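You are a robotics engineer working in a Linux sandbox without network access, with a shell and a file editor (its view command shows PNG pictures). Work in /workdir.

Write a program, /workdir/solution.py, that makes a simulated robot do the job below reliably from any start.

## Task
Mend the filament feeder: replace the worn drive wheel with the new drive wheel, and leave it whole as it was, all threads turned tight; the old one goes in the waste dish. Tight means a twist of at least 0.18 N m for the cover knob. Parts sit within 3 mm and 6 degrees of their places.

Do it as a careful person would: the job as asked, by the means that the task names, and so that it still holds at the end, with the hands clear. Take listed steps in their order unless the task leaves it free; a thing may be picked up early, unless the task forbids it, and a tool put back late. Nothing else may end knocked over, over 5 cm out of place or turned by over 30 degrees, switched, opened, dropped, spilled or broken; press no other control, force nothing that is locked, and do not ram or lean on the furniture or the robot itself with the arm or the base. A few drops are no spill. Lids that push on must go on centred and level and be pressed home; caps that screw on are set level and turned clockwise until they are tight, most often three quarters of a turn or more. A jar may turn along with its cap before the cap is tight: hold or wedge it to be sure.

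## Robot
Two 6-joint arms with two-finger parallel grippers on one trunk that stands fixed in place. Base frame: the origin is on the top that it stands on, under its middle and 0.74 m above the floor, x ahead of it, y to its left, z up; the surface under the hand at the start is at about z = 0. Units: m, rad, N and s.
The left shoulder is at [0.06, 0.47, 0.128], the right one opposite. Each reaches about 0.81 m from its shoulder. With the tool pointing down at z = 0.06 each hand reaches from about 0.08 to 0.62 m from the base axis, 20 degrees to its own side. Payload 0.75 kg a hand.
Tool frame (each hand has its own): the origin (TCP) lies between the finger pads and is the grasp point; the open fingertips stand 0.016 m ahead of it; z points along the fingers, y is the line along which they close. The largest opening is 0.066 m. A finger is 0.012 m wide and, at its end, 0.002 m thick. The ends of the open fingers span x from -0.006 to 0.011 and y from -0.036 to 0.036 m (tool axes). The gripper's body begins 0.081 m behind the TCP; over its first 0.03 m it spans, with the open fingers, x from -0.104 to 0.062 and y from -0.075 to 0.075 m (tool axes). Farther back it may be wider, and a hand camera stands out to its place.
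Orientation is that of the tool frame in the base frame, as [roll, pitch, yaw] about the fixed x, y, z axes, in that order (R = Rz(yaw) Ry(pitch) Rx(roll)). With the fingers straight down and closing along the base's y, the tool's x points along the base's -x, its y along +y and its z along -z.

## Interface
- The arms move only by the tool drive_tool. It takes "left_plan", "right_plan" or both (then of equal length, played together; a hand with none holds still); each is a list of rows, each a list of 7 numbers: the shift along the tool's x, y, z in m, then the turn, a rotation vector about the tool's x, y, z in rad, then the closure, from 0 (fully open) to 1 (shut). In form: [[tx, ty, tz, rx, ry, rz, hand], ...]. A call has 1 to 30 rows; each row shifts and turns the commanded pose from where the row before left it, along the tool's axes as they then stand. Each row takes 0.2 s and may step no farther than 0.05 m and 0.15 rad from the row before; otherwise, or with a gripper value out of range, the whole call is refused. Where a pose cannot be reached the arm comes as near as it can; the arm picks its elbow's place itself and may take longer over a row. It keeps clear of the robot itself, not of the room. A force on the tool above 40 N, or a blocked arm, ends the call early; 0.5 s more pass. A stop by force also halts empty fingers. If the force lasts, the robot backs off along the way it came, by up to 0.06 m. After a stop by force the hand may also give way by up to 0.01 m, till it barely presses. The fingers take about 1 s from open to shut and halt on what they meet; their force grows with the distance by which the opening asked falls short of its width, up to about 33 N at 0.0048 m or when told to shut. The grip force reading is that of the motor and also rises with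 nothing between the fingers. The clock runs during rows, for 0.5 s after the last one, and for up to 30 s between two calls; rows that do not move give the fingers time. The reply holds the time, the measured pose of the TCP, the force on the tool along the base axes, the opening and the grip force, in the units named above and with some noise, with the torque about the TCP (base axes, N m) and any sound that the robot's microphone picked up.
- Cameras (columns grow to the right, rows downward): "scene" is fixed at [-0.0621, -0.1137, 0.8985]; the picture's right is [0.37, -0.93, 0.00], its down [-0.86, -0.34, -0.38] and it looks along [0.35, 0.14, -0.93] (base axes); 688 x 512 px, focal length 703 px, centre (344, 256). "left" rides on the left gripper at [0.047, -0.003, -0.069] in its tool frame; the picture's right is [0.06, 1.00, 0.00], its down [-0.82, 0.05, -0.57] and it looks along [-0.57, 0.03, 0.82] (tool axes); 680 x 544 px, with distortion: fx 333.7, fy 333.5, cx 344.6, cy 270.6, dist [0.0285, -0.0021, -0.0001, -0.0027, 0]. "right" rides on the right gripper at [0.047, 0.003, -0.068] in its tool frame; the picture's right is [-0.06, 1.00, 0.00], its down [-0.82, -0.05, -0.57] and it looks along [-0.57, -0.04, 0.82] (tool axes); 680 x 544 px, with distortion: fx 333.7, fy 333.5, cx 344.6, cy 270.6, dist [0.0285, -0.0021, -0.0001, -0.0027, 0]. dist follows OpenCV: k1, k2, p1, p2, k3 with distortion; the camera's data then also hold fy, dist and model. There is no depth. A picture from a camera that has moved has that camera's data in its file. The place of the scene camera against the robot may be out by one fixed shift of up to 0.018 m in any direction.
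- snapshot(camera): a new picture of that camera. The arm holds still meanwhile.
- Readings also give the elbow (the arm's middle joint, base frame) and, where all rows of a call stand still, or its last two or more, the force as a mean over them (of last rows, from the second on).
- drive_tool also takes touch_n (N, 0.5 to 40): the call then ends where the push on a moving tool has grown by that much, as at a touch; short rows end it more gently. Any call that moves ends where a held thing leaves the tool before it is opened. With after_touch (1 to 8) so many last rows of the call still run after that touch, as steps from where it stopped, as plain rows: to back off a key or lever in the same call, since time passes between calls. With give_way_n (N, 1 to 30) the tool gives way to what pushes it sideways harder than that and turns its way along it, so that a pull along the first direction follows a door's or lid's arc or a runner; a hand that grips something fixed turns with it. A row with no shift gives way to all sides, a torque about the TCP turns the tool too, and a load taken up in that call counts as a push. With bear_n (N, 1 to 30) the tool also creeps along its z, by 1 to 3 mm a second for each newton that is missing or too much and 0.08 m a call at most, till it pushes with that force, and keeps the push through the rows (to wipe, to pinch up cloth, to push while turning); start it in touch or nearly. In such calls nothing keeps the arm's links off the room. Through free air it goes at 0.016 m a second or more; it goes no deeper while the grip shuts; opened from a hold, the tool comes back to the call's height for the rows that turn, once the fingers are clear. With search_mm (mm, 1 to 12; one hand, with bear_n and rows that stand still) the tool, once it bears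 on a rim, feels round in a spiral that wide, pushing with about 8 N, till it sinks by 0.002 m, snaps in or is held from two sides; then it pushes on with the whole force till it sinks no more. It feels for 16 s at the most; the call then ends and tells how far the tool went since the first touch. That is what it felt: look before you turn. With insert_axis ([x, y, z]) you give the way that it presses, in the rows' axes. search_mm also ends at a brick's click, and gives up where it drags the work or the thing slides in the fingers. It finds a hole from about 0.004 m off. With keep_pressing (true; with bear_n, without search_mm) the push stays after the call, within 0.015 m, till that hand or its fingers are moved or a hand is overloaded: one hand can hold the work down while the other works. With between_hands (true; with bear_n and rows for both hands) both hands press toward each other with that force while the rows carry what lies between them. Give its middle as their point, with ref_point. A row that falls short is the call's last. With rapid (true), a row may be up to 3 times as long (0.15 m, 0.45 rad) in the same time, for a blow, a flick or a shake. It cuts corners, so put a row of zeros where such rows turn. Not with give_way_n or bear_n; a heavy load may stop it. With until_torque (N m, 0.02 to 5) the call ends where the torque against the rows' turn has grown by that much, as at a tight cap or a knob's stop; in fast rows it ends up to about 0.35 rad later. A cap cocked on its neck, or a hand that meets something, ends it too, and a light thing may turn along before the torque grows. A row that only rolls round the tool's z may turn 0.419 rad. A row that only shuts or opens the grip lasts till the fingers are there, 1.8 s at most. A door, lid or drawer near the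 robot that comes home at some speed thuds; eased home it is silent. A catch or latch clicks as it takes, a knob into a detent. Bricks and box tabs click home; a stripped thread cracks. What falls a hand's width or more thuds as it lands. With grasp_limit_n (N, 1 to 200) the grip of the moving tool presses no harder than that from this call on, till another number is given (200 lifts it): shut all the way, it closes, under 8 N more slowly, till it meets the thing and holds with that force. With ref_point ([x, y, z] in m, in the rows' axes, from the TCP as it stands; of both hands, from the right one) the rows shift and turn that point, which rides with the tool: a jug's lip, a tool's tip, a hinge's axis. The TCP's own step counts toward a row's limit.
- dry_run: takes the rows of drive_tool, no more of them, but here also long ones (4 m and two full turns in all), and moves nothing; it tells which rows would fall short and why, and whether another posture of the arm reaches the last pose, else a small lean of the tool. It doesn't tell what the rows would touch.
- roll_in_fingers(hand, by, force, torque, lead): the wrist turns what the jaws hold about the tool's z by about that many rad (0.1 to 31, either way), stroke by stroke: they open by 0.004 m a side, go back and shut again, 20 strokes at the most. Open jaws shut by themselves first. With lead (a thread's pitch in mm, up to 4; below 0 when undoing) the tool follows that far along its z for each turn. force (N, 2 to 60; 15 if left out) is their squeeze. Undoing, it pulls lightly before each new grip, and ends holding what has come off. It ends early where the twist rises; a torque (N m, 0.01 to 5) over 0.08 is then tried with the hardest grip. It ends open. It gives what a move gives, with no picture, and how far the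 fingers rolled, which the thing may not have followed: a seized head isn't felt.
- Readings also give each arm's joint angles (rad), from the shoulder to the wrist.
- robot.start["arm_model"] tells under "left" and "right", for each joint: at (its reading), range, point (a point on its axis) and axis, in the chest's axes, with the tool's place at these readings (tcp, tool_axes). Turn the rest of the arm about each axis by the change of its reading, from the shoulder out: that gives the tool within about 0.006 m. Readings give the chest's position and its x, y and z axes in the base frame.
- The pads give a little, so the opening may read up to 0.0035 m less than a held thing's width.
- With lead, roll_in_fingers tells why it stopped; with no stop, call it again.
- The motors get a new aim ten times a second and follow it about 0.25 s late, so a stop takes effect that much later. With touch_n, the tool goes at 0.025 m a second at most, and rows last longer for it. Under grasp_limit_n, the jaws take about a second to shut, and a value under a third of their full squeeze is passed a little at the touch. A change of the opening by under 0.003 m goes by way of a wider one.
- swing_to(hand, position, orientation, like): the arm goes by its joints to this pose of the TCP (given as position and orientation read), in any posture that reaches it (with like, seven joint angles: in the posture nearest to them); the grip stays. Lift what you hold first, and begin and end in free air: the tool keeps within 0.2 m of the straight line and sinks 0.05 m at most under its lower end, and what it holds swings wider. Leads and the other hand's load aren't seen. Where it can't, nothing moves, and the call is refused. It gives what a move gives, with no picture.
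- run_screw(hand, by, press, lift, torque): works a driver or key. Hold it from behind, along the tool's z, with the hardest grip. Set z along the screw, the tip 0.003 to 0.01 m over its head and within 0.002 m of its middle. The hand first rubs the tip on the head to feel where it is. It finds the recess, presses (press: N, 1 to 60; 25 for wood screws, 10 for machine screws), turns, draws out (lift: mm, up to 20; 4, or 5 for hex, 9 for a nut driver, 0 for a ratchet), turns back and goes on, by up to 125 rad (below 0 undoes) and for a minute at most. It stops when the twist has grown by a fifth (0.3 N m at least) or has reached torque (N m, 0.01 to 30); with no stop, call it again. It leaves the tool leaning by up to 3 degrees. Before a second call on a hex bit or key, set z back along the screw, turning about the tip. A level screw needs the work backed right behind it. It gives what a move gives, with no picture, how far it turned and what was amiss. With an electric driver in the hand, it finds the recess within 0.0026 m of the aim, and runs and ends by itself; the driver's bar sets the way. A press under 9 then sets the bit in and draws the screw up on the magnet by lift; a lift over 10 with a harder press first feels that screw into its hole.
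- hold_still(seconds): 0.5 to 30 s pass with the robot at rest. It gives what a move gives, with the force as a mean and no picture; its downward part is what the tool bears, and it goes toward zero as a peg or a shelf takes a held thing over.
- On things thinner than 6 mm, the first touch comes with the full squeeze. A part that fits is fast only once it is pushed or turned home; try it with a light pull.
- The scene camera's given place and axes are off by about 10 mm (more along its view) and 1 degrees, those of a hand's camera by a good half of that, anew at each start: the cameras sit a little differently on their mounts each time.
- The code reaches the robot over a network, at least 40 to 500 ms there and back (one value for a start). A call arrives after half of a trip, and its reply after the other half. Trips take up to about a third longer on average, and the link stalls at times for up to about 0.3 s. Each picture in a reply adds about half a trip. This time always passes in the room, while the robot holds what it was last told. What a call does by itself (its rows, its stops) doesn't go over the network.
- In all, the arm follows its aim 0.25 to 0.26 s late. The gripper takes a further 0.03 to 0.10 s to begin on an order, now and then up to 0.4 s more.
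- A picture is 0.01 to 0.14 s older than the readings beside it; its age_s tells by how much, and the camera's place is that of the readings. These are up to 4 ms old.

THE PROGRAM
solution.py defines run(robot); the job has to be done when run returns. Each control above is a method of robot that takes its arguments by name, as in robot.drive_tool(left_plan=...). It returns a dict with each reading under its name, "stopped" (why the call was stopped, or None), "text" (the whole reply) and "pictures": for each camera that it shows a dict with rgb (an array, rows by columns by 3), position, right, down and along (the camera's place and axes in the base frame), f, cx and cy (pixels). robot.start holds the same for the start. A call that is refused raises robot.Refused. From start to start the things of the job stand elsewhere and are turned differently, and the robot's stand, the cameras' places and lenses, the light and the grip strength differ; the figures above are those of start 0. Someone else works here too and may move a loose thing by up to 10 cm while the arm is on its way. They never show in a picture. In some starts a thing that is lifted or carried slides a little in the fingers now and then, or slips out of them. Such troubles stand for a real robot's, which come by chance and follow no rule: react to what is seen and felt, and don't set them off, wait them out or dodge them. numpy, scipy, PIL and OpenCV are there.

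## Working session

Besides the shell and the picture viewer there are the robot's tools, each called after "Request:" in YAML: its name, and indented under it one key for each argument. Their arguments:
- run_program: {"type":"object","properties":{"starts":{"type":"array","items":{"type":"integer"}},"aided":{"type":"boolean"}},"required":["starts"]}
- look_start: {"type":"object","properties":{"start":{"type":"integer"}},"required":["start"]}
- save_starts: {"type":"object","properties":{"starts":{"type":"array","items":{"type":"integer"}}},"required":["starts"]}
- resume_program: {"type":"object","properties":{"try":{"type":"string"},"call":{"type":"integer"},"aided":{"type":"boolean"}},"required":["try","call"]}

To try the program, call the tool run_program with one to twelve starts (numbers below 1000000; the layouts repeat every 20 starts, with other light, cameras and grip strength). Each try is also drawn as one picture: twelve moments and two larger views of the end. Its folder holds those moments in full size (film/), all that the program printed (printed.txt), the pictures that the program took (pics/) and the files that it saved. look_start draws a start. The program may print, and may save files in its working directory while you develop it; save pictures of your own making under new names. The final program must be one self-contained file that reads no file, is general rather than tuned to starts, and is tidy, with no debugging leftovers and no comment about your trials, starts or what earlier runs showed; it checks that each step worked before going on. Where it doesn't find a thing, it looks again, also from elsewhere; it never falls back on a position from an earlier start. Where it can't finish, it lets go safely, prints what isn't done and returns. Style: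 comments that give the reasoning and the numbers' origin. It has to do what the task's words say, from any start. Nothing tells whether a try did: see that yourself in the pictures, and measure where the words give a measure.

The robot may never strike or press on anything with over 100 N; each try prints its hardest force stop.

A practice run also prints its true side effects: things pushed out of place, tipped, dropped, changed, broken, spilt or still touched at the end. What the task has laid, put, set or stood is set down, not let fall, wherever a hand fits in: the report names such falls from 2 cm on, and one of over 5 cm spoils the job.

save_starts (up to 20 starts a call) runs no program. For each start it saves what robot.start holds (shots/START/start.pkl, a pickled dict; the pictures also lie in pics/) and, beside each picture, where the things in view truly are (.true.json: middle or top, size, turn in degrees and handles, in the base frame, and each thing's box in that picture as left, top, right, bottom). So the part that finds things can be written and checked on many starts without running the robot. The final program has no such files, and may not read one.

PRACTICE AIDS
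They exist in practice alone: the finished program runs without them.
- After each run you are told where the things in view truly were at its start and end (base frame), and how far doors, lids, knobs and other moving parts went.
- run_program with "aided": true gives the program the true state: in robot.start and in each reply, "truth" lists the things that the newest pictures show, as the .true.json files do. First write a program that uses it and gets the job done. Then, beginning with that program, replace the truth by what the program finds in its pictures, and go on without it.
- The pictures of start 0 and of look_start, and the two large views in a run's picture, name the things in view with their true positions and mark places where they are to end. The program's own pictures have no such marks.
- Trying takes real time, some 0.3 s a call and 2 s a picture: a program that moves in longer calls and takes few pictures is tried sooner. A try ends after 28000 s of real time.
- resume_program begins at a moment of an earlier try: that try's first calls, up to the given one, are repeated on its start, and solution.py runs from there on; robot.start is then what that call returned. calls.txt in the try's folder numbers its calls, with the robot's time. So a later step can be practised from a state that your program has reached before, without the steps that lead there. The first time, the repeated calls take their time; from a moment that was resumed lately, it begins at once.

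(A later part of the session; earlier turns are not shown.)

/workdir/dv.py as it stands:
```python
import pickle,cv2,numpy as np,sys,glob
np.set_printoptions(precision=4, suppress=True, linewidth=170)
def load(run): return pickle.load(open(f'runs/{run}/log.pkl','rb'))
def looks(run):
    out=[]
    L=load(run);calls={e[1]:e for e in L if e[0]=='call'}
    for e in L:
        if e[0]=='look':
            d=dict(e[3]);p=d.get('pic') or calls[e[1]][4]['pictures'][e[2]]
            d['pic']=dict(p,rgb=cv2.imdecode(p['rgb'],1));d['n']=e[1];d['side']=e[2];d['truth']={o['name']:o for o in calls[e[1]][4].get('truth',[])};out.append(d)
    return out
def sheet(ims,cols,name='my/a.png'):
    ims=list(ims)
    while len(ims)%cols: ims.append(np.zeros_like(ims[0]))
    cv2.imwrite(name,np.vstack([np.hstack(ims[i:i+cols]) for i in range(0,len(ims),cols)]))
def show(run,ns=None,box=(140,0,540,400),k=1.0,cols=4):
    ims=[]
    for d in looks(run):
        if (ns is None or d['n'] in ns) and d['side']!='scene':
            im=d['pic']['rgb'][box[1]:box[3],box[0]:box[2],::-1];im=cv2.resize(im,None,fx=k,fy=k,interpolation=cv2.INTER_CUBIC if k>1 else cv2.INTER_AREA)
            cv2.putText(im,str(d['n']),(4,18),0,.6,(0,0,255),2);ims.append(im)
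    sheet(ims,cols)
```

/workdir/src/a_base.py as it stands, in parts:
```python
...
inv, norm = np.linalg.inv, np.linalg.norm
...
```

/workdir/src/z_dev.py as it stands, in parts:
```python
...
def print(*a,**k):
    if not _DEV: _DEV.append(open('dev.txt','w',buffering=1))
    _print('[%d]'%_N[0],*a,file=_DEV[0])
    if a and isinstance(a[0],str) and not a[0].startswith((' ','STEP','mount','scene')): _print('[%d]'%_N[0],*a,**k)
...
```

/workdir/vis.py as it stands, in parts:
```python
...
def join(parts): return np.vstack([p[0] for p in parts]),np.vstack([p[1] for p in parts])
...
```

```bash
cd /workdir; sed -n 326,400p runs/035_start409/dev.txt; echo; sed -n 296,345p runs/035_start415/dev.txt
```

```text
[390]   offset [-0.06 -0.02 -0.72] [-0.08 -0.22] 0.1
[394]   feeder False 0.80 [-0.25 -0.34 -0.89  0.2   0.1   0.14]
[394]   seated cover 0.94 [ 0.03  0.03 -0.07] [-0.4  -0.12] -0.0
[394] STEP knob on the table
[397]    try 0.99 [ 417.73 -108.89    7.71] 0 -1 0.9
[397]    try 0.99 [ 417.75 -108.91    7.6 ] 0 0 0.9
[397]   sight knob 0.99 [-1.84  0.83  0.39 -0.01  0.04 35.69]
[401]    try 0.99 [ 419.27 -108.57    7.46] 0 0 0.92
[401]   sight knob 0.99 [ 1.51  0.34 -0.25  0.21  0.27 -0.6 ]
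[403]    try 0.99 [ 419.36 -109.24    7.56] 1 0 0.94
[403]   sight knob 0.99 [ 0.01 -0.61  0.1   0.31  0.4  -0.23]
[405]    try 1.00 [ 419.4  -109.11    7.47] 1 0 0.94
[405]   sight knob 1.00 [-0.05  0.2  -0.1   0.29  0.44 -0.08]
[406]   grasp miss [0. 0.] [ 0.35 -0.05  1.07 -0.23 -0.06  0.04]
[407]   width 0.0252
[407] STEP knob in the hand
[411]   in hand knob 0.93 [-0.11 -0.04  0.56  0.19 -0.2  -0.52]
[411]   feeder True 0.89 [-0.78  0.63 -0.09  0.61  0.44  0.33]
[411]   offset [ 0.37  0.55 42.78] [0.71 0.64] -36.0
[413]   in hand knob 0.93 [ 0.03  0.   -0.03  0.03  0.02  0.02]
[413]   feeder True 0.90 [ 1.79  1.16  0.12  0.6  -1.24 -0.23]
[413]   offset [ 2.84 -1.41 34.41] [ 0.38 -0.64] -35.2
[415]   in hand knob 0.96 [ 0.05 -0.01 -0.05 -0.03  0.06 -0.05]
[415]   feeder False 0.82 [ 0.23  0.33  0.14 -0.15  0.05 -0.08]
[415]   offset [-1.19  1.28 20.02] [ 0.2  -0.89] -35.3
[417]   in hand knob 0.97 [-0.02 -0.01  0.03  0.03  0.01  0.01]
[417]   feeder False 0.82 [ 0.16 -0.13 -0.08 -0.1   0.04 -0.12]
[417]   offset [-0.51  0.51 19.77] [ 0.03 -0.74] -35.3
[428]   in hand knob 0.87 [-0.04  0.04  0.01 -0.24 -0.24 -0.12]
[428]   feeder False 0.79 [ 0.22 -0.06  0.19 -0.1   0.07 -0.01]
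[428]   offset [ 0.22 -0.25 -0.41] [-0.54 -1.12] -35.3
[432]   feeder False 0.83 [-0.66 -0.53  0.13 -0.06  0.1   0.17]
[432]   seated knob 0.94 [ 0.07 -0.17 -0.13] [ 0.92 -1.15] 0.6
[432] STEP knob on its seat
[437]   feeder True 0.89 [-1.88 -0.99 -0.29 -0.73  0.99  0.01]
[437]   seated knob 0.99 [ 0.01 -0.28  0.19] [-0.16 -0.42] 0.8
[439]   feeder True 0.90 [-0.1   0.19  0.05  0.    0.06 -0.14]
[439]   seated knob 0.99 [-0.04 -0.28  0.18] [-0.08 -0.4 ] 0.9
[441]   feeder False 0.88 [-0.02 -0.25 -0.16 -0.05 -0.   -0.12]
[441]   seated knob 1.00 [-0.07 -0.34  0.28] [ 0.19 -0.34] 0.9
[443]   feeder False 0.88 [ 0.18  0.21  0.3  -0.   -0.02 -0.03]
[443]   seated knob 0.99 [-0.07 -0.3   0.25] [ 0.03 -0.34] 0.9
[445]   centred [-0.55 -0.08  0.5  -0.38 -0.29  0.27]
[450]   feeder False 0.81 [ 0.01 -0.17 -0.23  0.02 -0.01 -0.04]
[450]   seated knob 0.99 [ 0.67 -0.01  0.12] [-0.   -0.29] 0.1
[453]   centred [-0.44  2.02  2.65  0.44 -0.31 -0.01]
[458]   feeder False 0.81 [ 0.01  0.31 -0.13  0.02 -0.02 -0.06]
[458]   seated knob 0.98 [ 0.87 -0.36  0.09] [-0.07 -0.23] 0.4
[461]   centred [-0.82  0.77 -1.98  0.04  0.03 -0.28]
[466]   feeder False 0.78 [ 0.13 -0.19  0.27 -0.02 -0.01 -0.06]
[466]   seated knob 0.97 [ 1.   -0.21  0.  ] [-0.13 -0.14] 0.3
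[467]   centred [-0.34  0.46  0.23  0.25 -0.06  0.41]
[472]   feeder False 0.85 [ 0.1   0.2  -0.22  0.   -0.07 -0.21]
[472]   seated knob 0.98 [-0.13 -0.22  0.16] [-0.03 -0.13] 2.2
[475]   centred [ 1.36  1.04 -0.5   0.09 -0.25  0.04]
[480]   feeder False 0.86 [ 0.28 -0.36  0.25 -0.15  0.16  0.29]
[480]   seated knob 0.98 [ 0.6   0.46 -0.1 ] [ 0.03 -0.21] 1.7
[480]   centred [-0.86  0.07  0.91  0.36 -0.4   0.17]
[485]   feeder False 0.82 [-0.19 -0.26  0.05 -0.11  0.16  0.11]
[485]   seated knob 0.98 [0.44 0.3  0.03] [ 0.08 -0.24] 2.6
[490]   feeder True 0.92 [-1.23 -0.98  0.07 -0.47  0.69  0.29]
[490]   seated knob 0.99 [0.3  0.4  0.06] [0.23 0.16] 2.5
[492]   feeder True 0.93 [-0.1   0.08  0.11  0.01  0.05 -0.05]
[492]   seated knob 0.97 [0.29 0.43 0.07] [0.23 0.08] 2.3
[494]   feeder False 0.89 [ 0.14 -0.1   0.18 -0.03  0.01 -0.09]
[494]   seated knob 0.98 [ 0.23  0.38 -0.03] [0.22 0.16] 2.4
[496]   feeder False 0.89 [-0.1   0.17 -0.09 -0.02  0.02  0.02]
[496]   seated knob 0.98 [ 0.23  0.38 -0.05] [0.2  0.04] 2.3
[497]   centred [ 0.82  0.1  -1.78  0.26  0.15  0.03]
[502]   feeder False 0.92 [-0.2  -0.3  -0.17 -0.04  0.07 -0.06]
[502]   seated knob 0.99 [-0.01 -0.11  0.04] [0.11 0.05] 1.0
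[503]   centred [ 0.31  0.35 -0.6   0.09 -0.22  0.05]
[508]   feeder False 0.78 [-0.18 -0.12  0.34 -0.03  0.08  0.27]
[508]   seated knob 0.99 [ 0.32  0.19 -0.11] [0.04 0.06] -0.6
[508]   centred [-0.63  0.44 -0.78 -0.01 -0.21  1.77]

[359]    try 0.99 [ 140.15 -138.47    6.69] 0 0 0.91
[359]   sight knob 0.99 [0.5  0.11 0.05 0.19 0.03 0.01]
[360]   grasp miss [324.   0.] [ 0.64 -0.   -0.62 -0.01 -0.23 -0.11]
[361]   width 0.0251
[361] STEP knob in the hand
[365]   in hand knob 0.94 [ 0.15 -0.09  0.36  0.45 -0.04  0.02]
[365]   feeder True 0.85 [-0.67 -0.63  0.32 -0.25  0.21 -0.17]
[365]   offset [ 0.81  0.21 42.05] [0.22 0.45] 0.4
[367]   in hand knob 0.92 [ 0.09 -0.04 -0.09  0.21  0.11  0.1 ]
[367]   feeder True 0.84 [ 0.18  0.9  -0.67  0.32  0.08  0.44]
[367]   offset [-0.43 -1.1  34.62] [0.38 0.5 ] -0.7
[369]   in hand knob 0.92 [ 0.02  0.   -0.03 -0.07  0.06 -0.14]
[369]   feeder False 0.82 [-0.03  0.41  0.76  0.1  -0.   -0.08]
[369]   offset [ 0.52 -0.13 23.19] [ 0.07 -0.01] -0.2
[371]   in hand knob 0.90 [ 0.01 -0.02 -0.    0.04  0.03 -0.  ]
[371]   feeder False 0.81 [-0.07  0.19 -0.13  0.07  0.05 -0.1 ]
[371]   offset [ 0.31  0.59 19.12] [ 0.24 -0.5 ] -0.2
[382]   in hand knob 0.93 [-0.05  0.05 -0.01 -0.11 -0.34  0.01]
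[382]   feeder False 0.76 [ 0.13 -0.04 -0.44  0.08 -0.04 -0.14]
[382]   offset [ 0.03  0.27 -0.04] [-0.36 -0.06] 0.1
[386]   feeder False 0.77 [ 0.27 -0.49  1.1  -0.09 -0.09 -0.24]
[386]   seated knob 0.94 [ 0.12  0.58 -0.75] [-0.02 -0.  ] 0.7
[386] STEP knob on its seat
[391]   feeder True 0.84 [-0.98  0.98 -0.94  0.23  0.34  0.46]
[391]   seated knob 1.00 [-0.41  0.44  0.53] [-0.41 -0.04] 0.3
[393]   feeder True 0.81 [ 0.23  0.17  0.24 -0.04 -0.03 -0.17]
[393]   seated knob 0.98 [-0.47  0.51  0.3 ] [-0.35  0.08] 0.4
[395]   feeder False 0.81 [-0.21 -0.27  0.05  0.01  0.01  0.  ]
[395]   seated knob 0.94 [-0.48  0.47  0.27] [-0.33  0.16] 0.4
[397]   feeder False 0.84 [ 0.18 -0.2  -0.19 -0.    0.   -0.06]
[397]   seated knob 0.93 [-0.45  0.47  0.28] [-0.28  0.2 ] 0.3
[398]   centred [ 0.4  -0.84  1.73 -0.29  0.33 -0.09]
[403]   feeder False 0.80 [ 0.    0.05 -0.12  0.01  0.04 -0.06]
[403]   seated knob 0.98 [-0.5  -0.32  0.18] [-0.21  0.26] 0.5
[403]   centred [ 0.62  0.85  1.55 -0.27  0.3  -0.77]
[408]   feeder False 0.78 [ 0.14 -0.09  0.22  0.05  0.03  0.06]
[408]   seated knob 0.95 [-0.06 -0.16  0.19] [-0.24  0.17] 0.8
[410]   centred [-0.75 -0.91  0.42  0.29  0.01  0.22]
[415]   feeder False 0.82 [-0.05  0.25  0.31  0.08  0.03 -0.15]
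[415]   seated knob 0.92 [-0.37  0.21  0.19] [-0.36  0.27] 0.6
[416]   centred [ 0.44  0.91  0.71  0.23 -0.11  0.06]
[421]   feeder False 0.76 [-0.27  0.03 -0.17  0.03  0.08  0.19]
[421]   seated knob 0.98 [-0.16 -0.25  0.18] [-0.32  0.27] -0.1
[422]   centred [ 0.1  -0.94  0.19  0.02 -0.08  0.52]
[427]   feeder False 0.81 [ 0.11  0.05 -0.05  0.01  0.06 -0.09]
[427]   seated knob 0.98 [-0.8   0.77  0.21] [-0.18  0.15] 0.4
[428]   centred [ 1.1   0.06 -0.6  -0.18 -0.12  0.45]
[433]   feeder False 0.76 [ 0.47  0.77  0.09  0.08  0.03 -0.03]
[433]   seated knob 0.98 [-0.32 -0.22  0.19] [-0.57  0.42] 0.3
[438]   feeder True 0.80 [-1.02 -1.04 -0.07 -0.42  0.27  0.27]
```

```bash
cd /workdir; cat > tr.py <<'E'
"""truth of one thing over a run, where it changes"""
import sys,numpy as np
from dv import load
run,name=sys.argv[1],sys.argv[2]
last=None
for e in load(run):
    o=e[1] if e[0]=='start' else e[4] if e[0]=='call' else None
    if o is None: continue
    for t in o.get('truth',[]) or []:
        if name in t['name']:
            c=np.array(t.get('centre',t.get('middle',[0,0,0])))
            key=(tuple(np.round(c/0.004)),str(sorted(t.keys())))
            if key!=last and (len(sys.argv)<4 or int(sys.argv[3])<=(e[1] if e[0]=='call' else 0)<=int(sys.argv[4])): print(e[1] if e[0]=='call' else 0,{k:v for k,v in t.items() if k not in('box','name','boxes')})
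            last=key
E
python3 tr.py 035_start419 knob 0 450 | cut -c1-300; cat runs/035_start419/printed.txt | tail -5; ls runs/035_start419
```

```text
0 {'centre': [0.385, -0.017, 0.092], 'size': [0.027, 0.027, 0.013], 'yaw': 122.0, 'tilt': 0, 'foot_top_z': [0.086, 0.099]}
37 {'centre': [0.385, -0.017, 0.094], 'size': [0.027, 0.027, 0.013], 'yaw': -65.0, 'tilt': 0, 'foot_top_z': [0.087, 0.101]}
88 {'centre': [0.384, -0.015, 0.099], 'size': [0.027, 0.027, 0.013], 'yaw': 108.0, 'tilt': 1, 'foot_top_z': [0.092, 0.106]}
89 {'centre': [0.385, -0.014, 0.098], 'size': [0.027, 0.027, 0.013], 'yaw': 108.0, 'tilt': 0, 'foot_top_z': [0.092, 0.105]}
95 {'centre': [0.385, -0.014, 0.099], 'size': [0.027, 0.027, 0.013], 'yaw': 107.0, 'tilt': 0, 'foot_top_z': [0.092, 0.105]}
97 {'centre': [0.385, -0.014, 0.098], 'size': [0.027, 0.027, 0.013], 'yaw': -75.0, 'tilt': 0, 'foot_top_z': [0.092, 0.105]}
103 {'centre': [0.385, -0.015, 0.099], 'size': [0.027, 0.027, 0.013], 'yaw': -75.0, 'tilt': 0, 'foot_top_z': [0.092, 0.105]}
105 {'centre': [0.385, -0.014, 0.098], 'size': [0.027, 0.027, 0.013], 'yaw': 104.0, 'tilt': 0, 'foot_top_z': [0.092, 0.105]}
109 {'centre': [0.385, -0.014, 0.099], 'size': [0.027, 0.027, 0.013], 'yaw': 104.0, 'tilt': 0, 'foot_top_z': [0.092, 0.105]}
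111 {'centre': [0.385, -0.013, 0.107], 'size': [0.027, 0.027, 0.013], 'yaw': 104.0, 'tilt': 0, 'foot_top_z': [0.1, 0.113]}
113 {'centre': [0.384, -0.015, 0.109], 'size': [0.027, 0.027, 0.013], 'yaw': 104.0, 'tilt': 0, 'foot_top_z': [0.103, 0.116]}
115 {'centre': [0.385, -0.014, 0.122], 'size': [0.027, 0.027, 0.013], 'yaw': 104.0, 'tilt': 0, 'foot_top_z': [0.115, 0.128]}
117 {'centre': [0.387, -0.014, 0.122], 'size': [0.027, 0.027, 0.013], 'yaw': 104.0, 'tilt': 0, 'foot_top_z': [0.115, 0.128]}
118 {'centre': [0.537, 0.004, 0.007], 'size': [0.027, 0.027, 0.013], 'yaw': 25.0, 'tilt': 180, 'foot_top_z': [0.0, 0.013]}
344 {'centre': [0.535, 0.005, 0.131], 'size': [0.027, 0.027, 0.013], 'yaw': 25.0, 'tilt': 179, 'foot_top_z': [0.124, 0.137]}
345 {'centre': [0.226, 0.005, 0.132], 'size': [0.027, 0.027, 0.013], 'yaw': 3.0, 'tilt': 179, 'foot_top_z': [0.126, 0.139]}
346 {'centre': [0.221, 0.001, 0.042], 'size': [0.027, 0.027, 0.013], 'yaw': 2.0, 'tilt': 180, 'foot_top_z': [0.035, 0.049]}
348 {'centre': [0.221, 0.005, 0.016], 'size': [0.027, 0.027, 0.013], 'yaw': 2.0, 'tilt': 178, 'foot_top_z': [0.008, 0.023]}
349 {'centre': [0.221, 0.005, 0.013], 'size': [0.027, 0.027, 0.013], 'yaw': 2.0, 'tilt': 177, 'foot_top_z': [0.006, 0.02]}
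350 {'centre': [0.222, 0.005, 0.011], 'size': [0.027, 0.027, 0.013], 'yaw': 2.0, 'tilt': 177, 'foot_top_z': [0.003, 0.018]}
351 {'centre': [0.221, 0.005, 0.009], 'size': [0.027, 0.027, 0.013], 'yaw': 2.0, 'tilt': 177, 'foot_top_z': [0.001, 0.016]}
352 {'centre': [0.222, 0.004, 0.007], 'size': [0.027, 0.027, 0.013], 'yaw': 2.0, 'tilt': 177, 'foot_top_z': [0.0, 0.014]}
353 {'centre': [0.221, 0.004, 0.007], 'size': [0.027, 0.027, 0.013], 'yaw': 2.0, 'tilt': 177, 'foot_top_z': [0.0, 0.014]}
354 {'centre': [0.222, 0.004, 0.007], 'size': [0.027, 0.027, 0.013], 'yaw': 2.0, 'tilt': 177, 'foot_top_z': [0.0, 0.014]}
356 {'centre': [0.221, 0.004, 0.007], 'size': [0.027, 0.027, 0.013], 'yaw': 2.0, 'tilt': 180, 'foot_top_z': [0.0, 0.013]}
366 {'centre': [0.22, 0.006, 0.007], 'size': [0.027, 0.027, 0.013], 'yaw': 2.0, 'tilt': 180, 'foot_top_z': [0.0, 0.013]}
367 {'centre': [0.195, 0.054, 0.007], 'size': [0.027, 0.027, 0.013], 'yaw': -3.0, 'tilt': 180, 'foot_top_z': [0.0, 0.013]}
387 {'centre': [0.184, 0.076, 0.007], 'size': [0.027, 0.027, 0.013], 'yaw': -2.0, 'tilt': 180, 'foot_top_z': [0.0, 0.013]}
389 {'centre': [0.184, 0.078, 0.136], 'size': [0.027, 0.027, 0.013], 'yaw': -2.0, 'tilt': 180, 'foot_top_z': [0.13, 0.143]}
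390 {'centre': [0.223, 0.003, 0.131], 'size': [0.027, 0.027, 0.013], 'yaw': -21.0, 'tilt': 179, 'foot_top_z': [0.124, 0.138]}
391 {'centre': [0.224, 0.002, 0.048], 'size': [0.027, 0.027, 0.013], 'yaw': -21.0, 'tilt': 179, 'foot_top_z': [0.041, 0.054]}
393 {'centre': [0.225, 0.004, 0.018], 'size': [0.027, 0.027, 0.013], 'yaw': -21.0, 'tilt': 179, 'foot_top_z': [0.011, 0.025]}
395 {'centre': [0.225, 0.005, 0.011], 'size': [0.027, 0.027, 0.013], 'yaw': -21.0, 'tilt': 178, 'foot_top_z': [0.004, 0.018]}
396 {'centre': [0.225, 0.003, 0.008], 'size': [0.027, 0.027, 0.013], 'yaw': -21.0, 'tilt': 179, 'foot_top_z': [0.001, 0.015]}
419 {'centre': [0.225, 0.003, 0.136], 'size': [0.027, 0.027, 0.013], 'yaw': -22.0, 'tilt': 180, 'foot_top_z': [0.129, 0.142]}
420 {'centre': [0.383, -0.017, 0.136], 'size': [0.027, 0.027, 0.013], 'yaw': -47.0, 'tilt': 179, 'foot_top_z': [0.129, 0.142]}
423 {'centre': [0.385, -0.013, 0.12], 'size': [0.027, 0.027, 0.013], 'yaw': -47.0, 'tilt': 179, 'foot_top_z': [0.113, 0.127]}
425 {'centre': [0.386, -0.015, 0.116], 'size': [0.027, 0.027, 0.013], 'yaw': -47.0, 'tilt': 180, 'foot_top_z': [0.109, 0.123]}
427 {'centre': [0.385, -0.013, 0.116], 'size': [0.027, 0.027, 0.013], 'yaw': -47.0, 'tilt': 180, 'foot_top_z': [0.109, 0.123]}
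429 {'centre': [0.385, -0.013, 0.114], 'size': [0.027, 0.027, 0.013], 'yaw': -47.0, 'tilt': 180, 'foot_top_z': [0.107, 0.12]}
430 {'centre': [0.384, -0.014, 0.108], 'size': [0.027, 0.027, 0.013], 'yaw': -47.0, 'tilt': 179, 'foot_top_z': [0.102, 0.115]}
431 {'centre': [0.385, -0.013, 0.101], 'size': [0.027, 0.027, 0.013], 'yaw': -47.0, 'tilt': 180, 'foot_top_z': [0.095, 0.108]}
432 {'centre': [0.386, -0.013, 0.095], 'size': [0.027, 0.027, 0.013], 'yaw': -47.0, 'tilt': 180, 'foot_top_z': [0.089, 0.102]}
433 {'centre': [0.385, -0.013, 0.093], 'size': [0.027, 0.027, 0.013], 'yaw': -47.0, 'tilt': 180, 'foot_top_z': [0.086, 0.099]}
[1413] Trouble: a place is beyond the left arm's reach.
[1423] Trouble: a place is beyond the left arm's reach.
[1436] Trouble: a place is beyond the left arm's reach.
[1436] Giving up: too many steps have failed.
[1438] Not done: the knob has not been tightened.
calls.txt
dev.txt
film
film.png
log.pkl
pics
printed.txt
solution.py
states.pkl
```

```bash
cd /workdir; cat > flips.py <<'E'
"""per run: moments where a thing's tilt class changes"""
import sys,glob,numpy as np
from dv import load
for r in sorted(sum((glob.glob('runs/'+a+'*') for a in sys.argv[1:]),[])):
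    try: L=load(r[5:])
    except Exception as e: print(r,'no log');continue
    last={};out=[]
    for e in L:
        if e[0]!='call': continue
        for t in e[4].get('truth',[]) or []:
            n=t['name'];c=np.array(t.get('centre',[0,0,0]));ti=t.get('tilt',0)
            if n in last:
                c0,t0,k=last[n]
                if abs(ti-t0)>15 or (c0[2]-c[2]>0.012 and min(np.linalg.norm(np.array(e[4].get(s+'_position',[9,9,9]))-c) for s in('left','right'))>0.035): out.append(f"  {n} {k}->{e[1]} {c0}->{c} tilt {t0}->{ti}")
            last[n]=(c,ti,e[1])
    print(r);print('\n'.join(out))
    del L
E
python3 flips.py 027 034 035 2>&1 | grep -v '^$' | cut -c1-150
```

```text
runs/027_start201
runs/027_start204
runs/027_start205
runs/027_start206
runs/027_start208
runs/027_start209
runs/027_start212
runs/027_start214
runs/027_start215
runs/027_start216
runs/027_start217
runs/027_start219
runs/034_start300
runs/034_start301
runs/034_start302
runs/034_start303
runs/034_start307
runs/034_start308
runs/034_start310
runs/034_start311
runs/034_start312
runs/034_start313
  feeder cover 148->149 [ 0.362 -0.092  0.112]->[ 0.362 -0.09   0.098] tilt 0->17
  feeder cover 164->165 [ 0.358 -0.091  0.094]->[ 0.362 -0.092  0.082] tilt 24->0
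runs/034_start316
  new drive wheel 223->224 [0.338 0.187 0.008]->[0.317 0.113 0.009] tilt 0->90
  new drive wheel 270->271 [0.353 0.101 0.009]->[0.377 0.097 0.008] tilt 90->180
runs/034_start318
runs/035_start400
  worn drive wheel 181->182 [0.204 0.06  0.129]->[0.204 0.061 0.068] tilt 0->0
  cover knob 323->324 [0.113 0.172 0.04 ]->[0.113 0.172 0.007] tilt 0->0
runs/035_start403
  feeder cover 149->150 [ 0.173 -0.013  0.129]->[ 0.165 -0.013  0.091] tilt 0->36
  feeder cover 239->240 [ 0.162 -0.015  0.147]->[ 0.316 -0.209  0.139] tilt 35->2
  worn drive wheel 271->272 [ 0.17  -0.011  0.105]->[ 0.171 -0.011  0.068] tilt 0->0
  new drive wheel 329->330 [0.273 0.234 0.111]->[0.247 0.215 0.008] tilt 0->180
  feeder cover 387->388 [ 0.315 -0.209  0.113]->[ 0.318 -0.201  0.004] tilt 1->0
runs/035_start404
  feeder cover 156->157 [0.15  0.018 0.119]->[0.071 0.016 0.022] tilt 1->131
runs/035_start405
  worn drive wheel 178->179 [0.17  0.001 0.127]->[ 0.175 -0.007  0.069] tilt 1->90
  worn drive wheel 225->226 [ 0.178 -0.01   0.135]->[0.228 0.103 0.133] tilt 90->120
  worn drive wheel 230->231 [0.236 0.22  0.138]->[0.224 0.224 0.137] tilt 119->151
  worn drive wheel 241->242 [0.226 0.222 0.015]->[0.223 0.223 0.012] tilt 151->180
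  new drive wheel 272->273 [ 0.26  -0.054  0.101]->[ 0.31  -0.131  0.008] tilt 0->0
runs/035_start406
  cover knob 120->121 [ 0.376 -0.095  0.125]->[ 0.375 -0.094  0.101] tilt 0->31
  cover knob 146->147 [ 0.375 -0.094  0.134]->[ 0.217 -0.141  0.14 ] tilt 31->2
  worn drive wheel 211->212 [ 0.357 -0.094  0.112]->[ 0.358 -0.091  0.08 ] tilt 0->35
  worn drive wheel 239->240 [ 0.313 -0.25   0.144]->[ 0.299 -0.249  0.146] tilt 34->4
  cover knob 399->400 [ 0.218 -0.14   0.103]->[ 0.174 -0.156  0.007] tilt 0->0
runs/035_start408
  cover knob 175->176 [ 0.128 -0.011  0.131]->[ 0.13  -0.012  0.101] tilt 0->37
  cover knob 201->202 [ 0.13  -0.012  0.135]->[ 0.197 -0.14   0.136] tilt 37->3
  worn drive wheel 271->272 [0.142 0.002 0.13 ]->[0.114 0.022 0.069] tilt 0->90
  worn drive wheel 272->273 [0.114 0.022 0.069]->[-0.12   0.05  -0.462] tilt 90->92
  worn drive wheel 273->274 [-0.12   0.05  -0.462]->[-0.658  0.016 -0.731] tilt 92->90
  new drive wheel 1348->1349 [ 0.082 -0.214  0.04 ]->[ 0.07  -0.25   0.008] tilt 1->180
  feeder cover 1408->1409 [0.25  0.102 0.053]->[0.249 0.101 0.004] tilt 0->0
runs/035_start409
  cover knob 123->124 [ 0.373 -0.075  0.139]->[ 0.42  -0.106  0.007] tilt 0->180
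  feeder cover 146->147 [ 0.352 -0.073  0.115]->[ 0.349 -0.072  0.082] tilt 1->0
  worn drive wheel 236->237 [ 0.349 -0.077  0.131]->[ 0.358 -0.112  0.069] tilt 0->90
  worn drive wheel 260->261 [ 0.359 -0.107  0.136]->[ 0.235 -0.286  0.145] tilt 90->119
  worn drive wheel 262->263 [ 0.235 -0.286  0.145]->[ 0.228 -0.281  0.138] tilt 119->150
  worn drive wheel 272->273 [ 0.23  -0.279  0.015]->[ 0.235 -0.283  0.012] tilt 152->180
  new drive wheel 290->291 [0.156 0.014 0.085]->[0.147 0.015 0.008] tilt 1->0
  feeder cover 348->349 [ 0.202 -0.127  0.085]->[ 0.198 -0.13   0.004] tilt 0->0
runs/035_start413
  cover knob 113->114 [ 0.384 -0.094  0.121]->[ 0.39  -0.081  0.1  ] tilt 0->90
  feeder cover 137->138 [ 0.362 -0.089  0.113]->[ 0.358 -0.09   0.095] tilt 1->20
  cover knob 137->138 [ 0.369 -0.07   0.131]->[0.152 0.134 0.014] tilt 89->92
  feeder cover 162->163 [ 0.358 -0.092  0.136]->[ 0.216 -0.095  0.136] tilt 20->1
  worn drive wheel 195->196 [ 0.365 -0.093  0.108]->[ 0.357 -0.106  0.069] tilt 0->90
  worn drive wheel 267->268 [ 0.363 -0.109  0.135]->[ 0.25  -0.251  0.137] tilt 92->108
  worn drive wheel 269->270 [ 0.25  -0.251  0.137]->[ 0.249 -0.249  0.137] tilt 108->138
  worn drive wheel 280->281 [ 0.25  -0.245  0.016]->[ 0.258 -0.249  0.012] tilt 138->180
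  feeder cover 385->386 [ 0.213 -0.097  0.127]->[ 0.205 -0.098  0.004] tilt 0->0
runs/035_start414
  worn drive wheel 200->201 [ 0.279 -0.028  0.124]->[ 0.273 -0.043  0.068] tilt 0->180
  new drive wheel 258->259 [0.13  0.091 0.082]->[0.141 0.085 0.008] tilt 4->0
runs/035_start415
  cover knob 118->119 [ 0.27  -0.039  0.128]->[ 0.237 -0.043  0.093] tilt 0->180
  feeder cover 175->176 [ 0.253 -0.045  0.126]->[ 0.146 -0.068  0.004] tilt 1->180
  worn drive wheel 197->198 [ 0.256 -0.043  0.096]->[ 0.25  -0.059  0.069] tilt 1->90
  worn drive wheel 232->233 [ 0.252 -0.061  0.134]->[ 0.294 -0.258  0.13 ] tilt 90->119
  worn drive wheel 234->235 [ 0.294 -0.258  0.13 ]->[ 0.29  -0.247  0.121] tilt 119->150
  worn drive wheel 242->243 [ 0.291 -0.238  0.015]->[ 0.291 -0.241  0.012] tilt 153->180
  new drive wheel 260->261 [ 0.355 -0.073  0.065]->[ 0.333 -0.079  0.008] tilt 0->180
runs/035_start417
  worn drive wheel 176->177 [ 0.138 -0.073  0.104]->[ 0.137 -0.072  0.068] tilt 0->0
  new drive wheel 234->235 [0.137 0.09  0.055]->[0.138 0.09  0.008] tilt 3->0
runs/035_start419
  cover knob 117->118 [ 0.387 -0.014  0.122]->[0.537 0.004 0.007] tilt 0->180
  new drive wheel 208->209 [0.289 0.229 0.055]->[0.289 0.229 0.014] tilt 2->0
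```

```bash
cd /workdir; cat > crop.py <<'E'
"""crops around a thing: crop.py name run:call ..."""
import sys,numpy as np,cv2
from dv import looks,sheet
name=sys.argv[1];ims=[];cache={}
for a in sys.argv[2:]:
    run,ns=a.split(':')
    if run not in cache: cache={run:looks(run)}
    for n in map(int,ns.split(',')):
        d=min((d for d in cache[run] if any(name in k for k in d['truth'])),key=lambda d:abs(d['n']-n))
        t=[v for k,v in d['truth'].items() if name in k][0]
        cam=d['pose']@d['mount'];P=np.linalg.inv(cam)@np.r_[t['centre'],1];p=d['pic']
        u,v=p['cx']+p['f']*P[0]/P[2],p['cy']+p['f']*P[1]/P[2];r=int(p['f']*max(t['size'])/P[2]*1.0+10)
        im=cv2.getRectSubPix(p['rgb'],(2*r,2*r),(float(u),float(v)))[:,:,::-1]
        im=cv2.resize(im,(400,400),interpolation=cv2.INTER_CUBIC);cv2.putText(im,f"{run[-3:]} {d['n']} tilt {t['tilt']}",(4,18),0,.6,(0,0,255),2);ims.append(im)
sheet(ims,4)
E
python3 crop.py knob 035_start419:337,341,421 035_start409:403,405 035_start400:330,334,336 035_start406:405,409,411 035_start415:359
```

```text
(no output)
```

View /workdir/my/a.png

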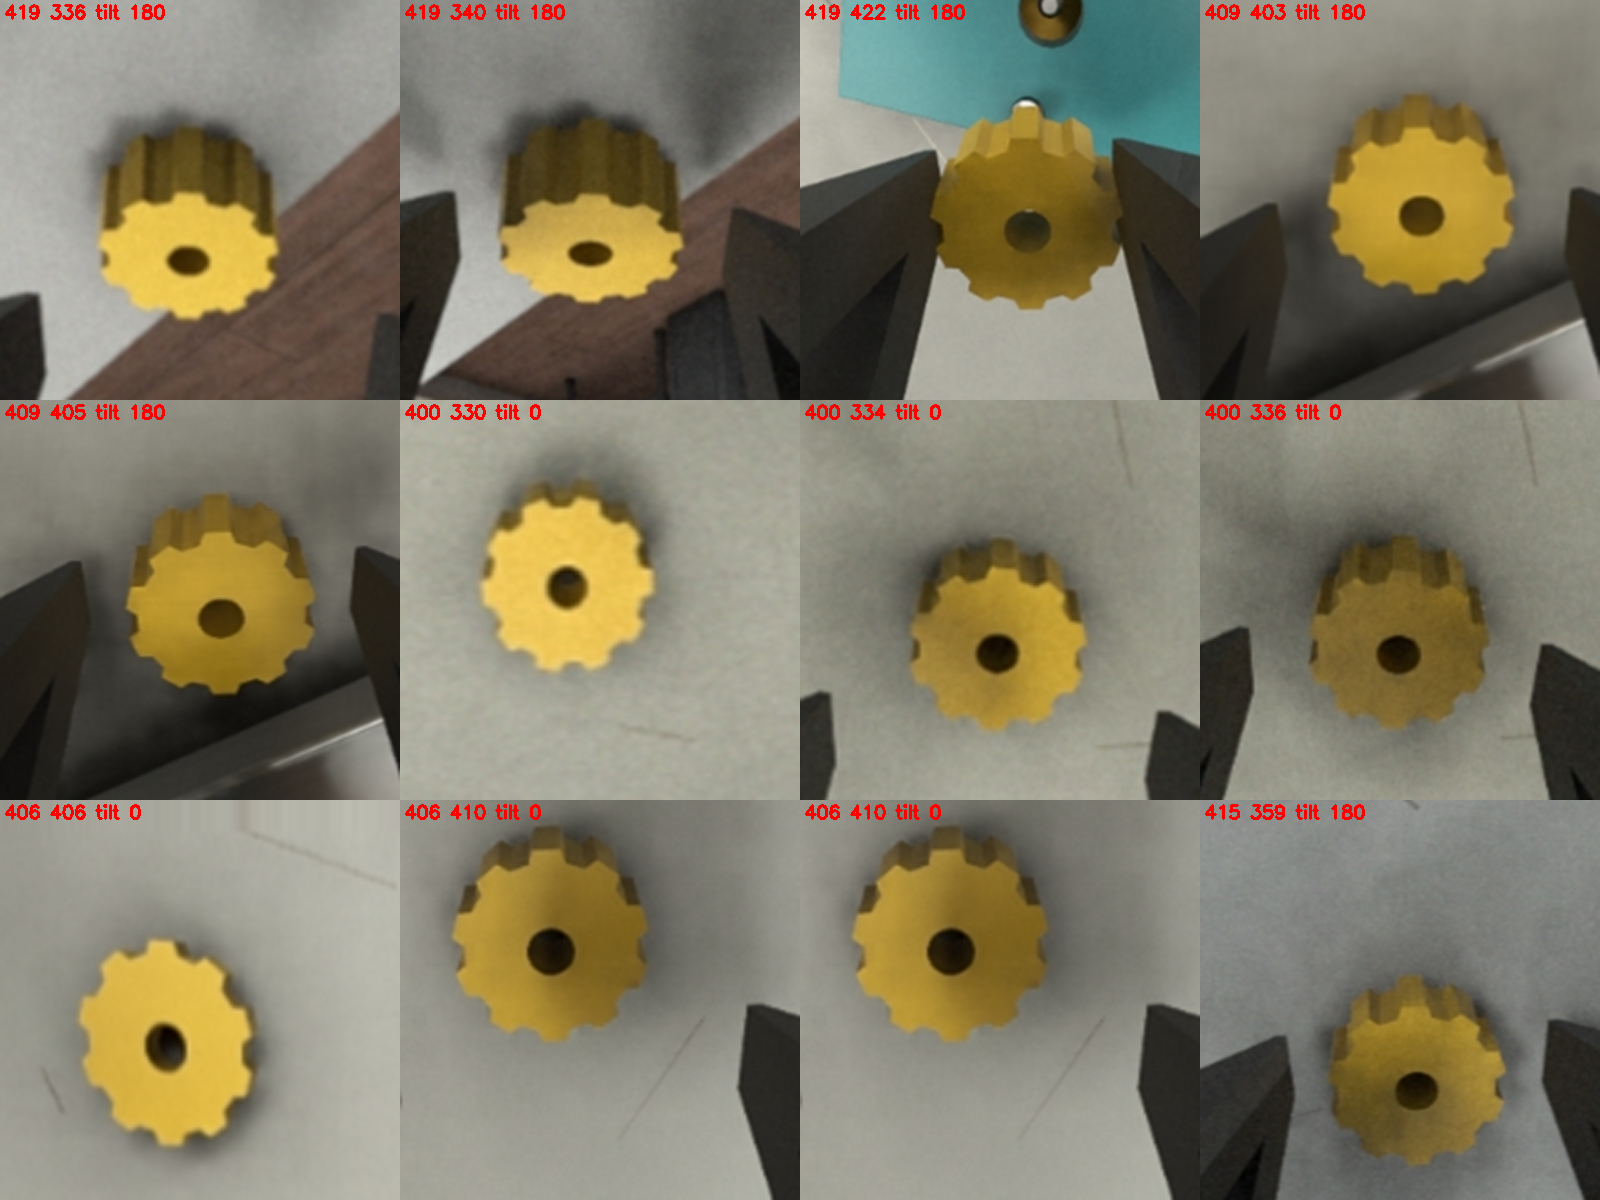

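```bash
cd /workdir; python3 crop.py "new drive" 034_start316:216,275,279,283 035_start403:316,320,324,338,340,344 035_start415:256,272; cp my/a.png my/b.png; python3 crop.py "feeder cover" 035_start415:303,307,311,315 035_start409:335,339,343,346
```

```text
(no output)
```

View /workdir/my/b.png

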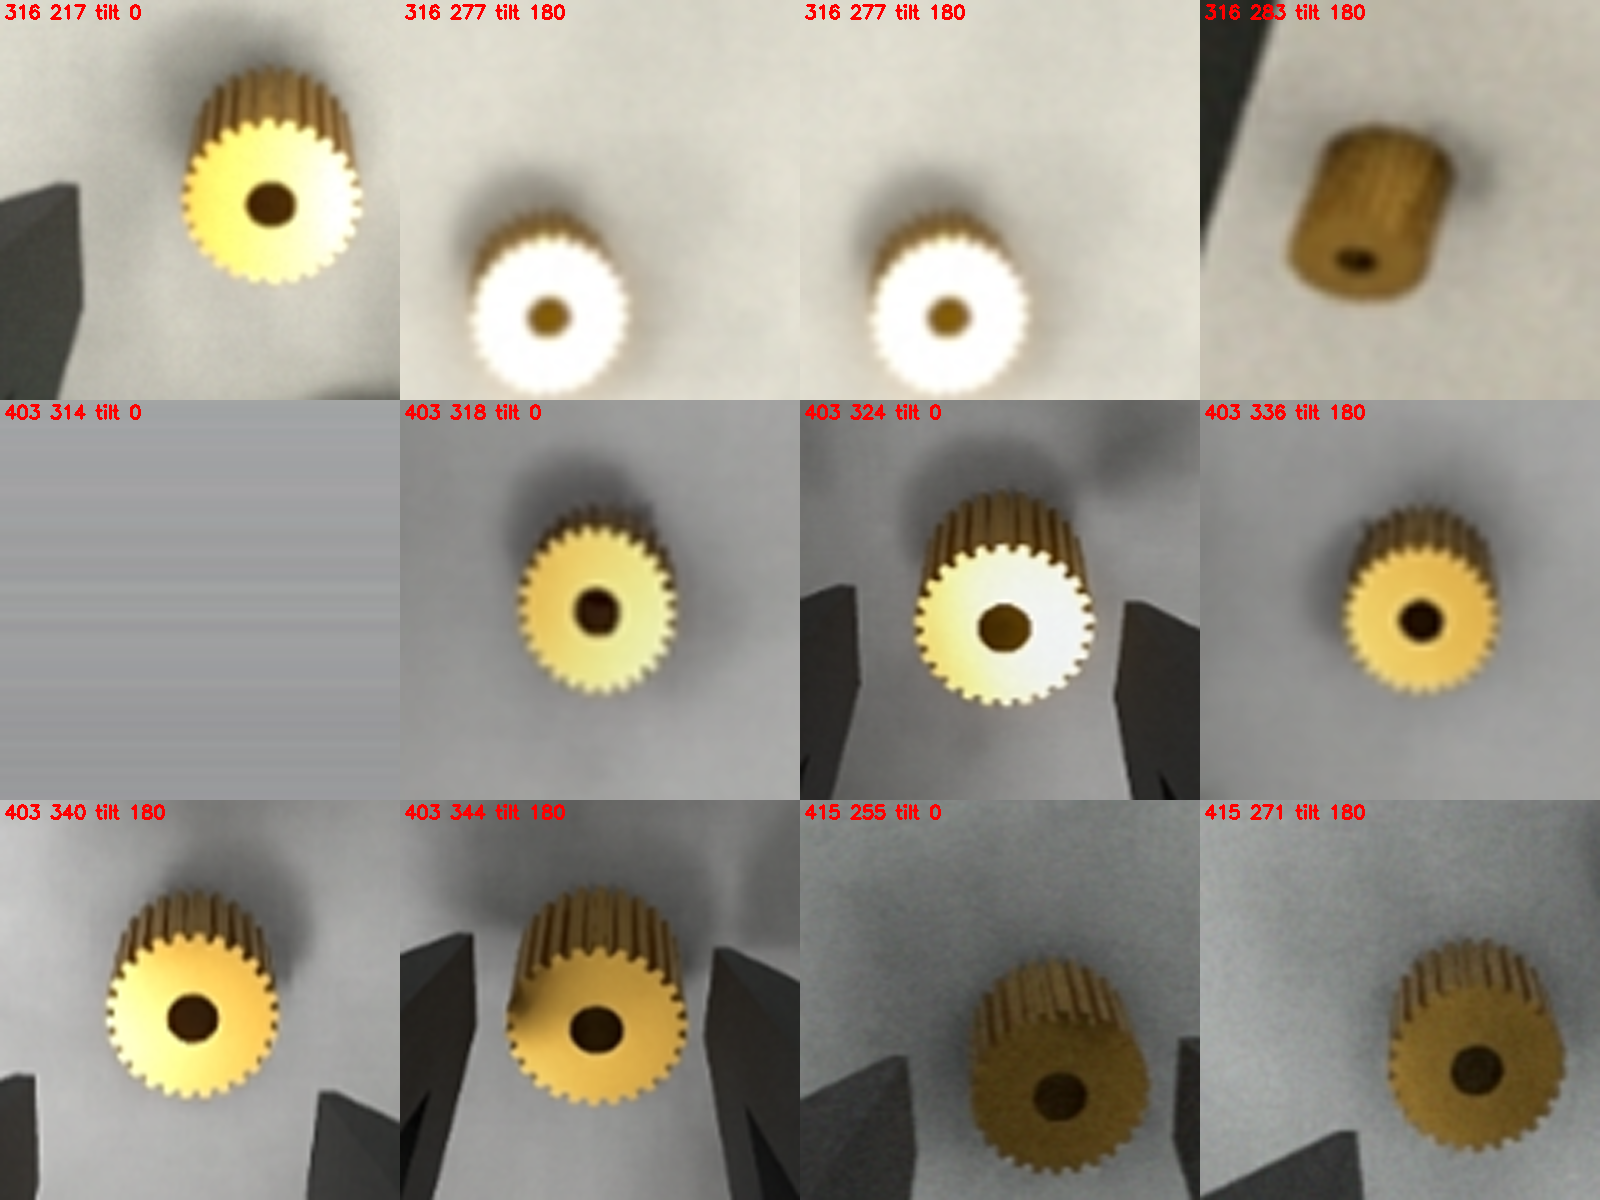

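View /workdir/my/a.png

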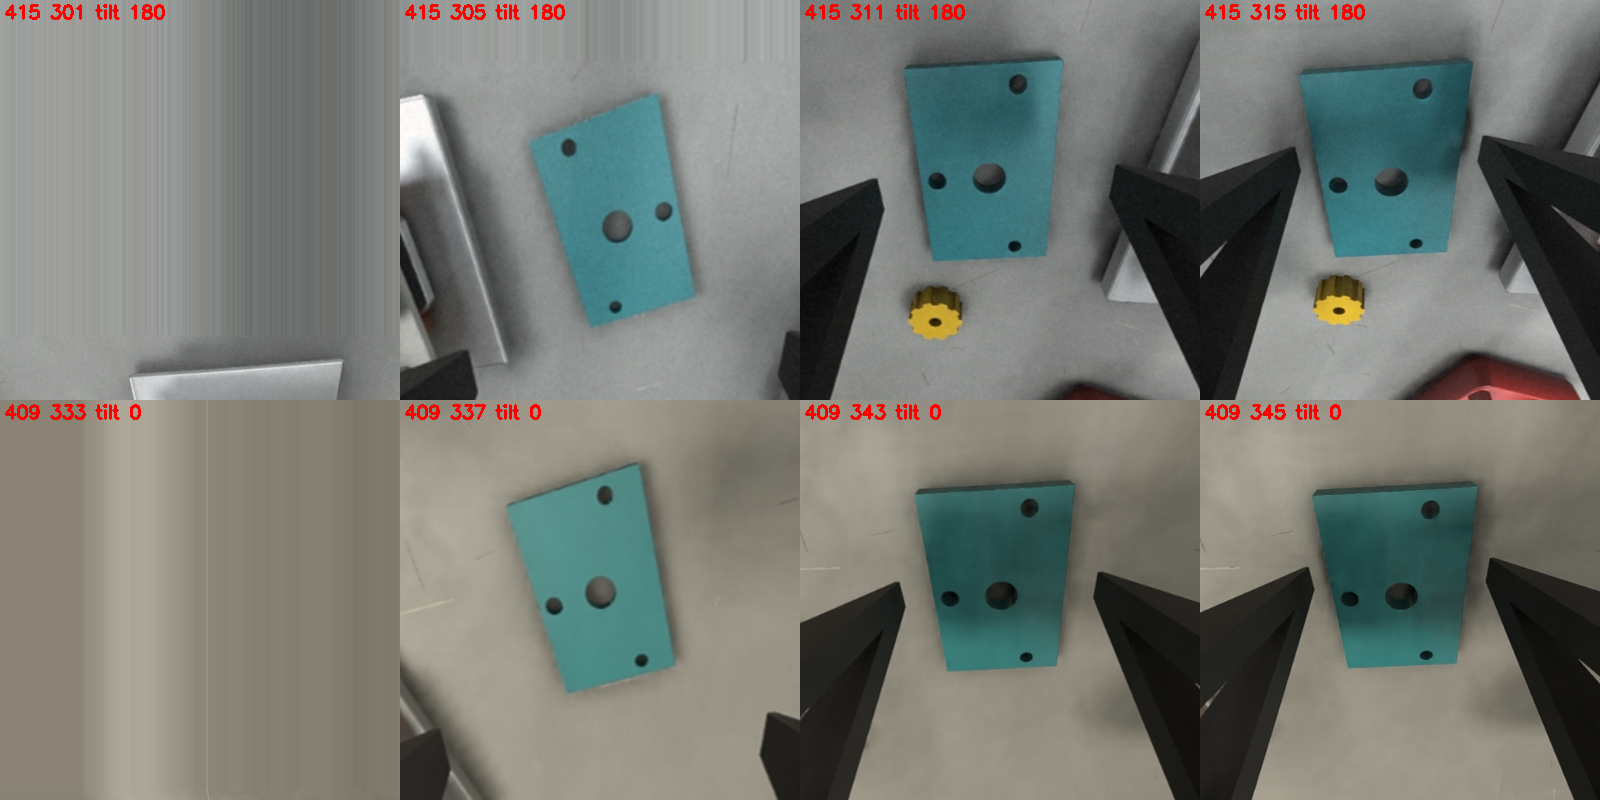

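```bash
cd /workdir; grep -n -E "STEP|Trouble|DROP|Done|Giving" runs/035_start405/dev.txt | sed -n 14,40p; awk 'NR>=255 && NR<=300' runs/035_start405/dev.txt; python3 tr.py 035_start405 "feeder cover" 140 400 | cut -c1-200 | tail -5;python3 tr.py 035_start405 "filament" 140 400 | cut -c1-200 | tail -2
```

```text
203:[255] STEP new wheel on the table
218:[272] DROP new wheel [263.46 -63.42  95.17]
220:[273] Trouble: test drop.
221:[275] STEP new wheel astray
240:[293] STEP new wheel in the hand
258:[319] STEP cover on the table
275:[333] STEP cover in the hand
282:[349] STEP cover on the table
294:[362] STEP cover in the hand
301:[377] STEP cover on the table
313:[390] STEP cover in the hand
320:[407] STEP cover on the table
332:[420] STEP cover in the hand
339:[437] STEP cover on the table
351:[450] STEP cover in the hand
358:[467] STEP cover on the table
370:[480] STEP cover in the hand
377:[497] STEP cover on the table
389:[510] STEP cover in the hand
396:[527] STEP cover on the table
408:[540] STEP cover in the hand
415:[556] STEP cover on the table
427:[569] STEP cover in the hand
434:[586] STEP cover on the table
446:[599] STEP cover in the hand
453:[615] STEP cover on the table
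465:[628] STEP cover in the hand
[315]   offset [ 0.05 -0.51  1.49] [-0.91 -0.63] 173.2
[319]   feeder False 0.84 [-0.45 -0.2  -0.19  0.   -0.04 -0.04]
[319]   seated new wheel 0.96 [ 0.23 -0.75  1.45] [-0.08  0.16] -0.4
[319] STEP cover on the table
[323]    try 0.84 [ 119.72 -160.77    2.84] 0 -3 0.0
[323]    try 0.84 [ 119.73 -160.77    2.82] 0 -1 0.0
[323]   sight cover 0.84 [-1.97 -0.96 -0.51 -0.13  0.13  0.52]
[323]    try 0.84 [ 119.72 -160.77    2.84] 0 -3 0.0
[323]    try 0.84 [ 119.73 -160.77    2.82] 0 -1 0.0
[323]    try 0.92 [ 120.52 -161.04    0.44] 6 -16 0.0
[323]    try 0.91 [ 120.55 -161.05    0.09] 6 -14 0.0
[323]   sight cover 0.92 [-0.76 -1.24 -2.98 -0.36 -5.71  0.59]
[327]    try 0.99 [ 121.57 -160.42    3.81] 1 3 0.0
[327]   sight cover 0.99 [ 1.46  0.56  3.47 -0.67 -0.19 -0.63]
[329]    try 0.99 [ 121.86 -160.08    3.9 ] 1 0 0.0
[329]   sight cover 0.99 [ 0.33  0.25  0.09 -0.54 -0.39 -0.11]
[331]    try 0.99 [ 121.79 -160.14    3.79] 1 0 0.0
[331]   sight cover 0.99 [-0.   -0.14 -0.11 -0.51 -0.48 -0.08]
[332]   grasp miss [0. 0.] [ 0.19 -0.33  0.63  0.05 -0.1   0.02]
[333]   width 0.0512
[333] STEP cover in the hand
[334]   spot [ 0.3  -0.09  0.  ] room 0.03582021223144681 bare 1.0
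[338]   in hand cover 0.98 [-0.19 -0.01  0.23  0.63  0.02 -0.07]
[338]   red 0.0
[345]   set down [ 0.3  -0.09  0.  ] 7.6
[349]    try 0.99 [300.8  -88.88   3.91] 1 0 0.0
[349]   sight cover 0.99 [ 0.04 -0.19 -0.1  -0.52 -0.26  0.02]
[349] STEP cover on the table
[352]    try 0.90 [298.93 -89.18   4.12] 0 -2 0.0
[352]    try 0.89 [298.93 -89.19   4.14] 0 0 0.0
[352]   sight cover 0.90 [-1.89 -0.35  0.22  0.12  0.44  0.56]
[356]    try 0.99 [300.88 -89.32   4.35] 1 0 0.0
[356]   sight cover 0.99 [ 1.93 -0.17  0.22 -0.68 -0.12 -0.5 ]
[358]    try 0.99 [301.03 -88.97   3.88] 0 0 0.0
[358]   sight cover 0.99 [ 0.18  0.27 -0.47 -0.37 -0.28 -0.05]
[360]    try 0.99 [301.13 -88.73   3.89] 0 0 0.0
[360]   sight cover 0.99 [ 0.15  0.2   0.02 -0.27 -0.3  -0.12]
[361]   grasp miss [0. 0.] [-0.21 -1.03  0.12 -0.35  0.14  0.03]
[362]   width 0.0512
[362] STEP cover in the hand
[363]   spot [ 0.3  -0.09  0.  ] room 0.03582021223144681 bare 1.0
[367]   in hand cover 0.98 [ 0.18  0.01 -0.09  0.39  0.05 -0.04]
[367]   red 0.0
[373]   set down [ 0.3  -0.09  0.  ] -0.8
[377]    try 0.99 [302.97 -88.54   3.81] 1 0 0.0
[377]   sight cover 0.99 [-0.04  0.24 -0.2  -0.52 -0.16  0.05]
394 {'centre': [0.298, -0.08, 0.045], 'size': [0.08, 0.052, 0.008], 'yaw': 60.0, 'tilt': 0, 'foot_top_z': [0.041, 0.049]}
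396 {'centre': [0.297, -0.083, 0.017], 'size': [0.08, 0.052, 0.008], 'yaw': 60.0, 'tilt': 1, 'foot_top_z': [0.013, 0.022]}
397 {'centre': [0.297, -0.083, 0.013], 'size': [0.08, 0.052, 0.008], 'yaw': 60.0, 'tilt': 1, 'foot_top_z': [0.009, 0.018]}
398 {'centre': [0.297, -0.084, 0.01], 'size': [0.08, 0.052, 0.008], 'yaw': 60.0, 'tilt': 1, 'foot_top_z': [0.005, 0.015]}
400 {'centre': [0.298, -0.083, 0.005], 'size': [0.08, 0.052, 0.008], 'yaw': 60.0, 'tilt': 1, 'foot_top_z': [0.001, 0.01]}
195 {'centre': [0.172, 0.002, 0.05], 'size': [0.11, 0.09, 0.099], 'yaw': -45.0, 'tilt': 0, 'foot_top_z': [0.0, 0.099]}
```

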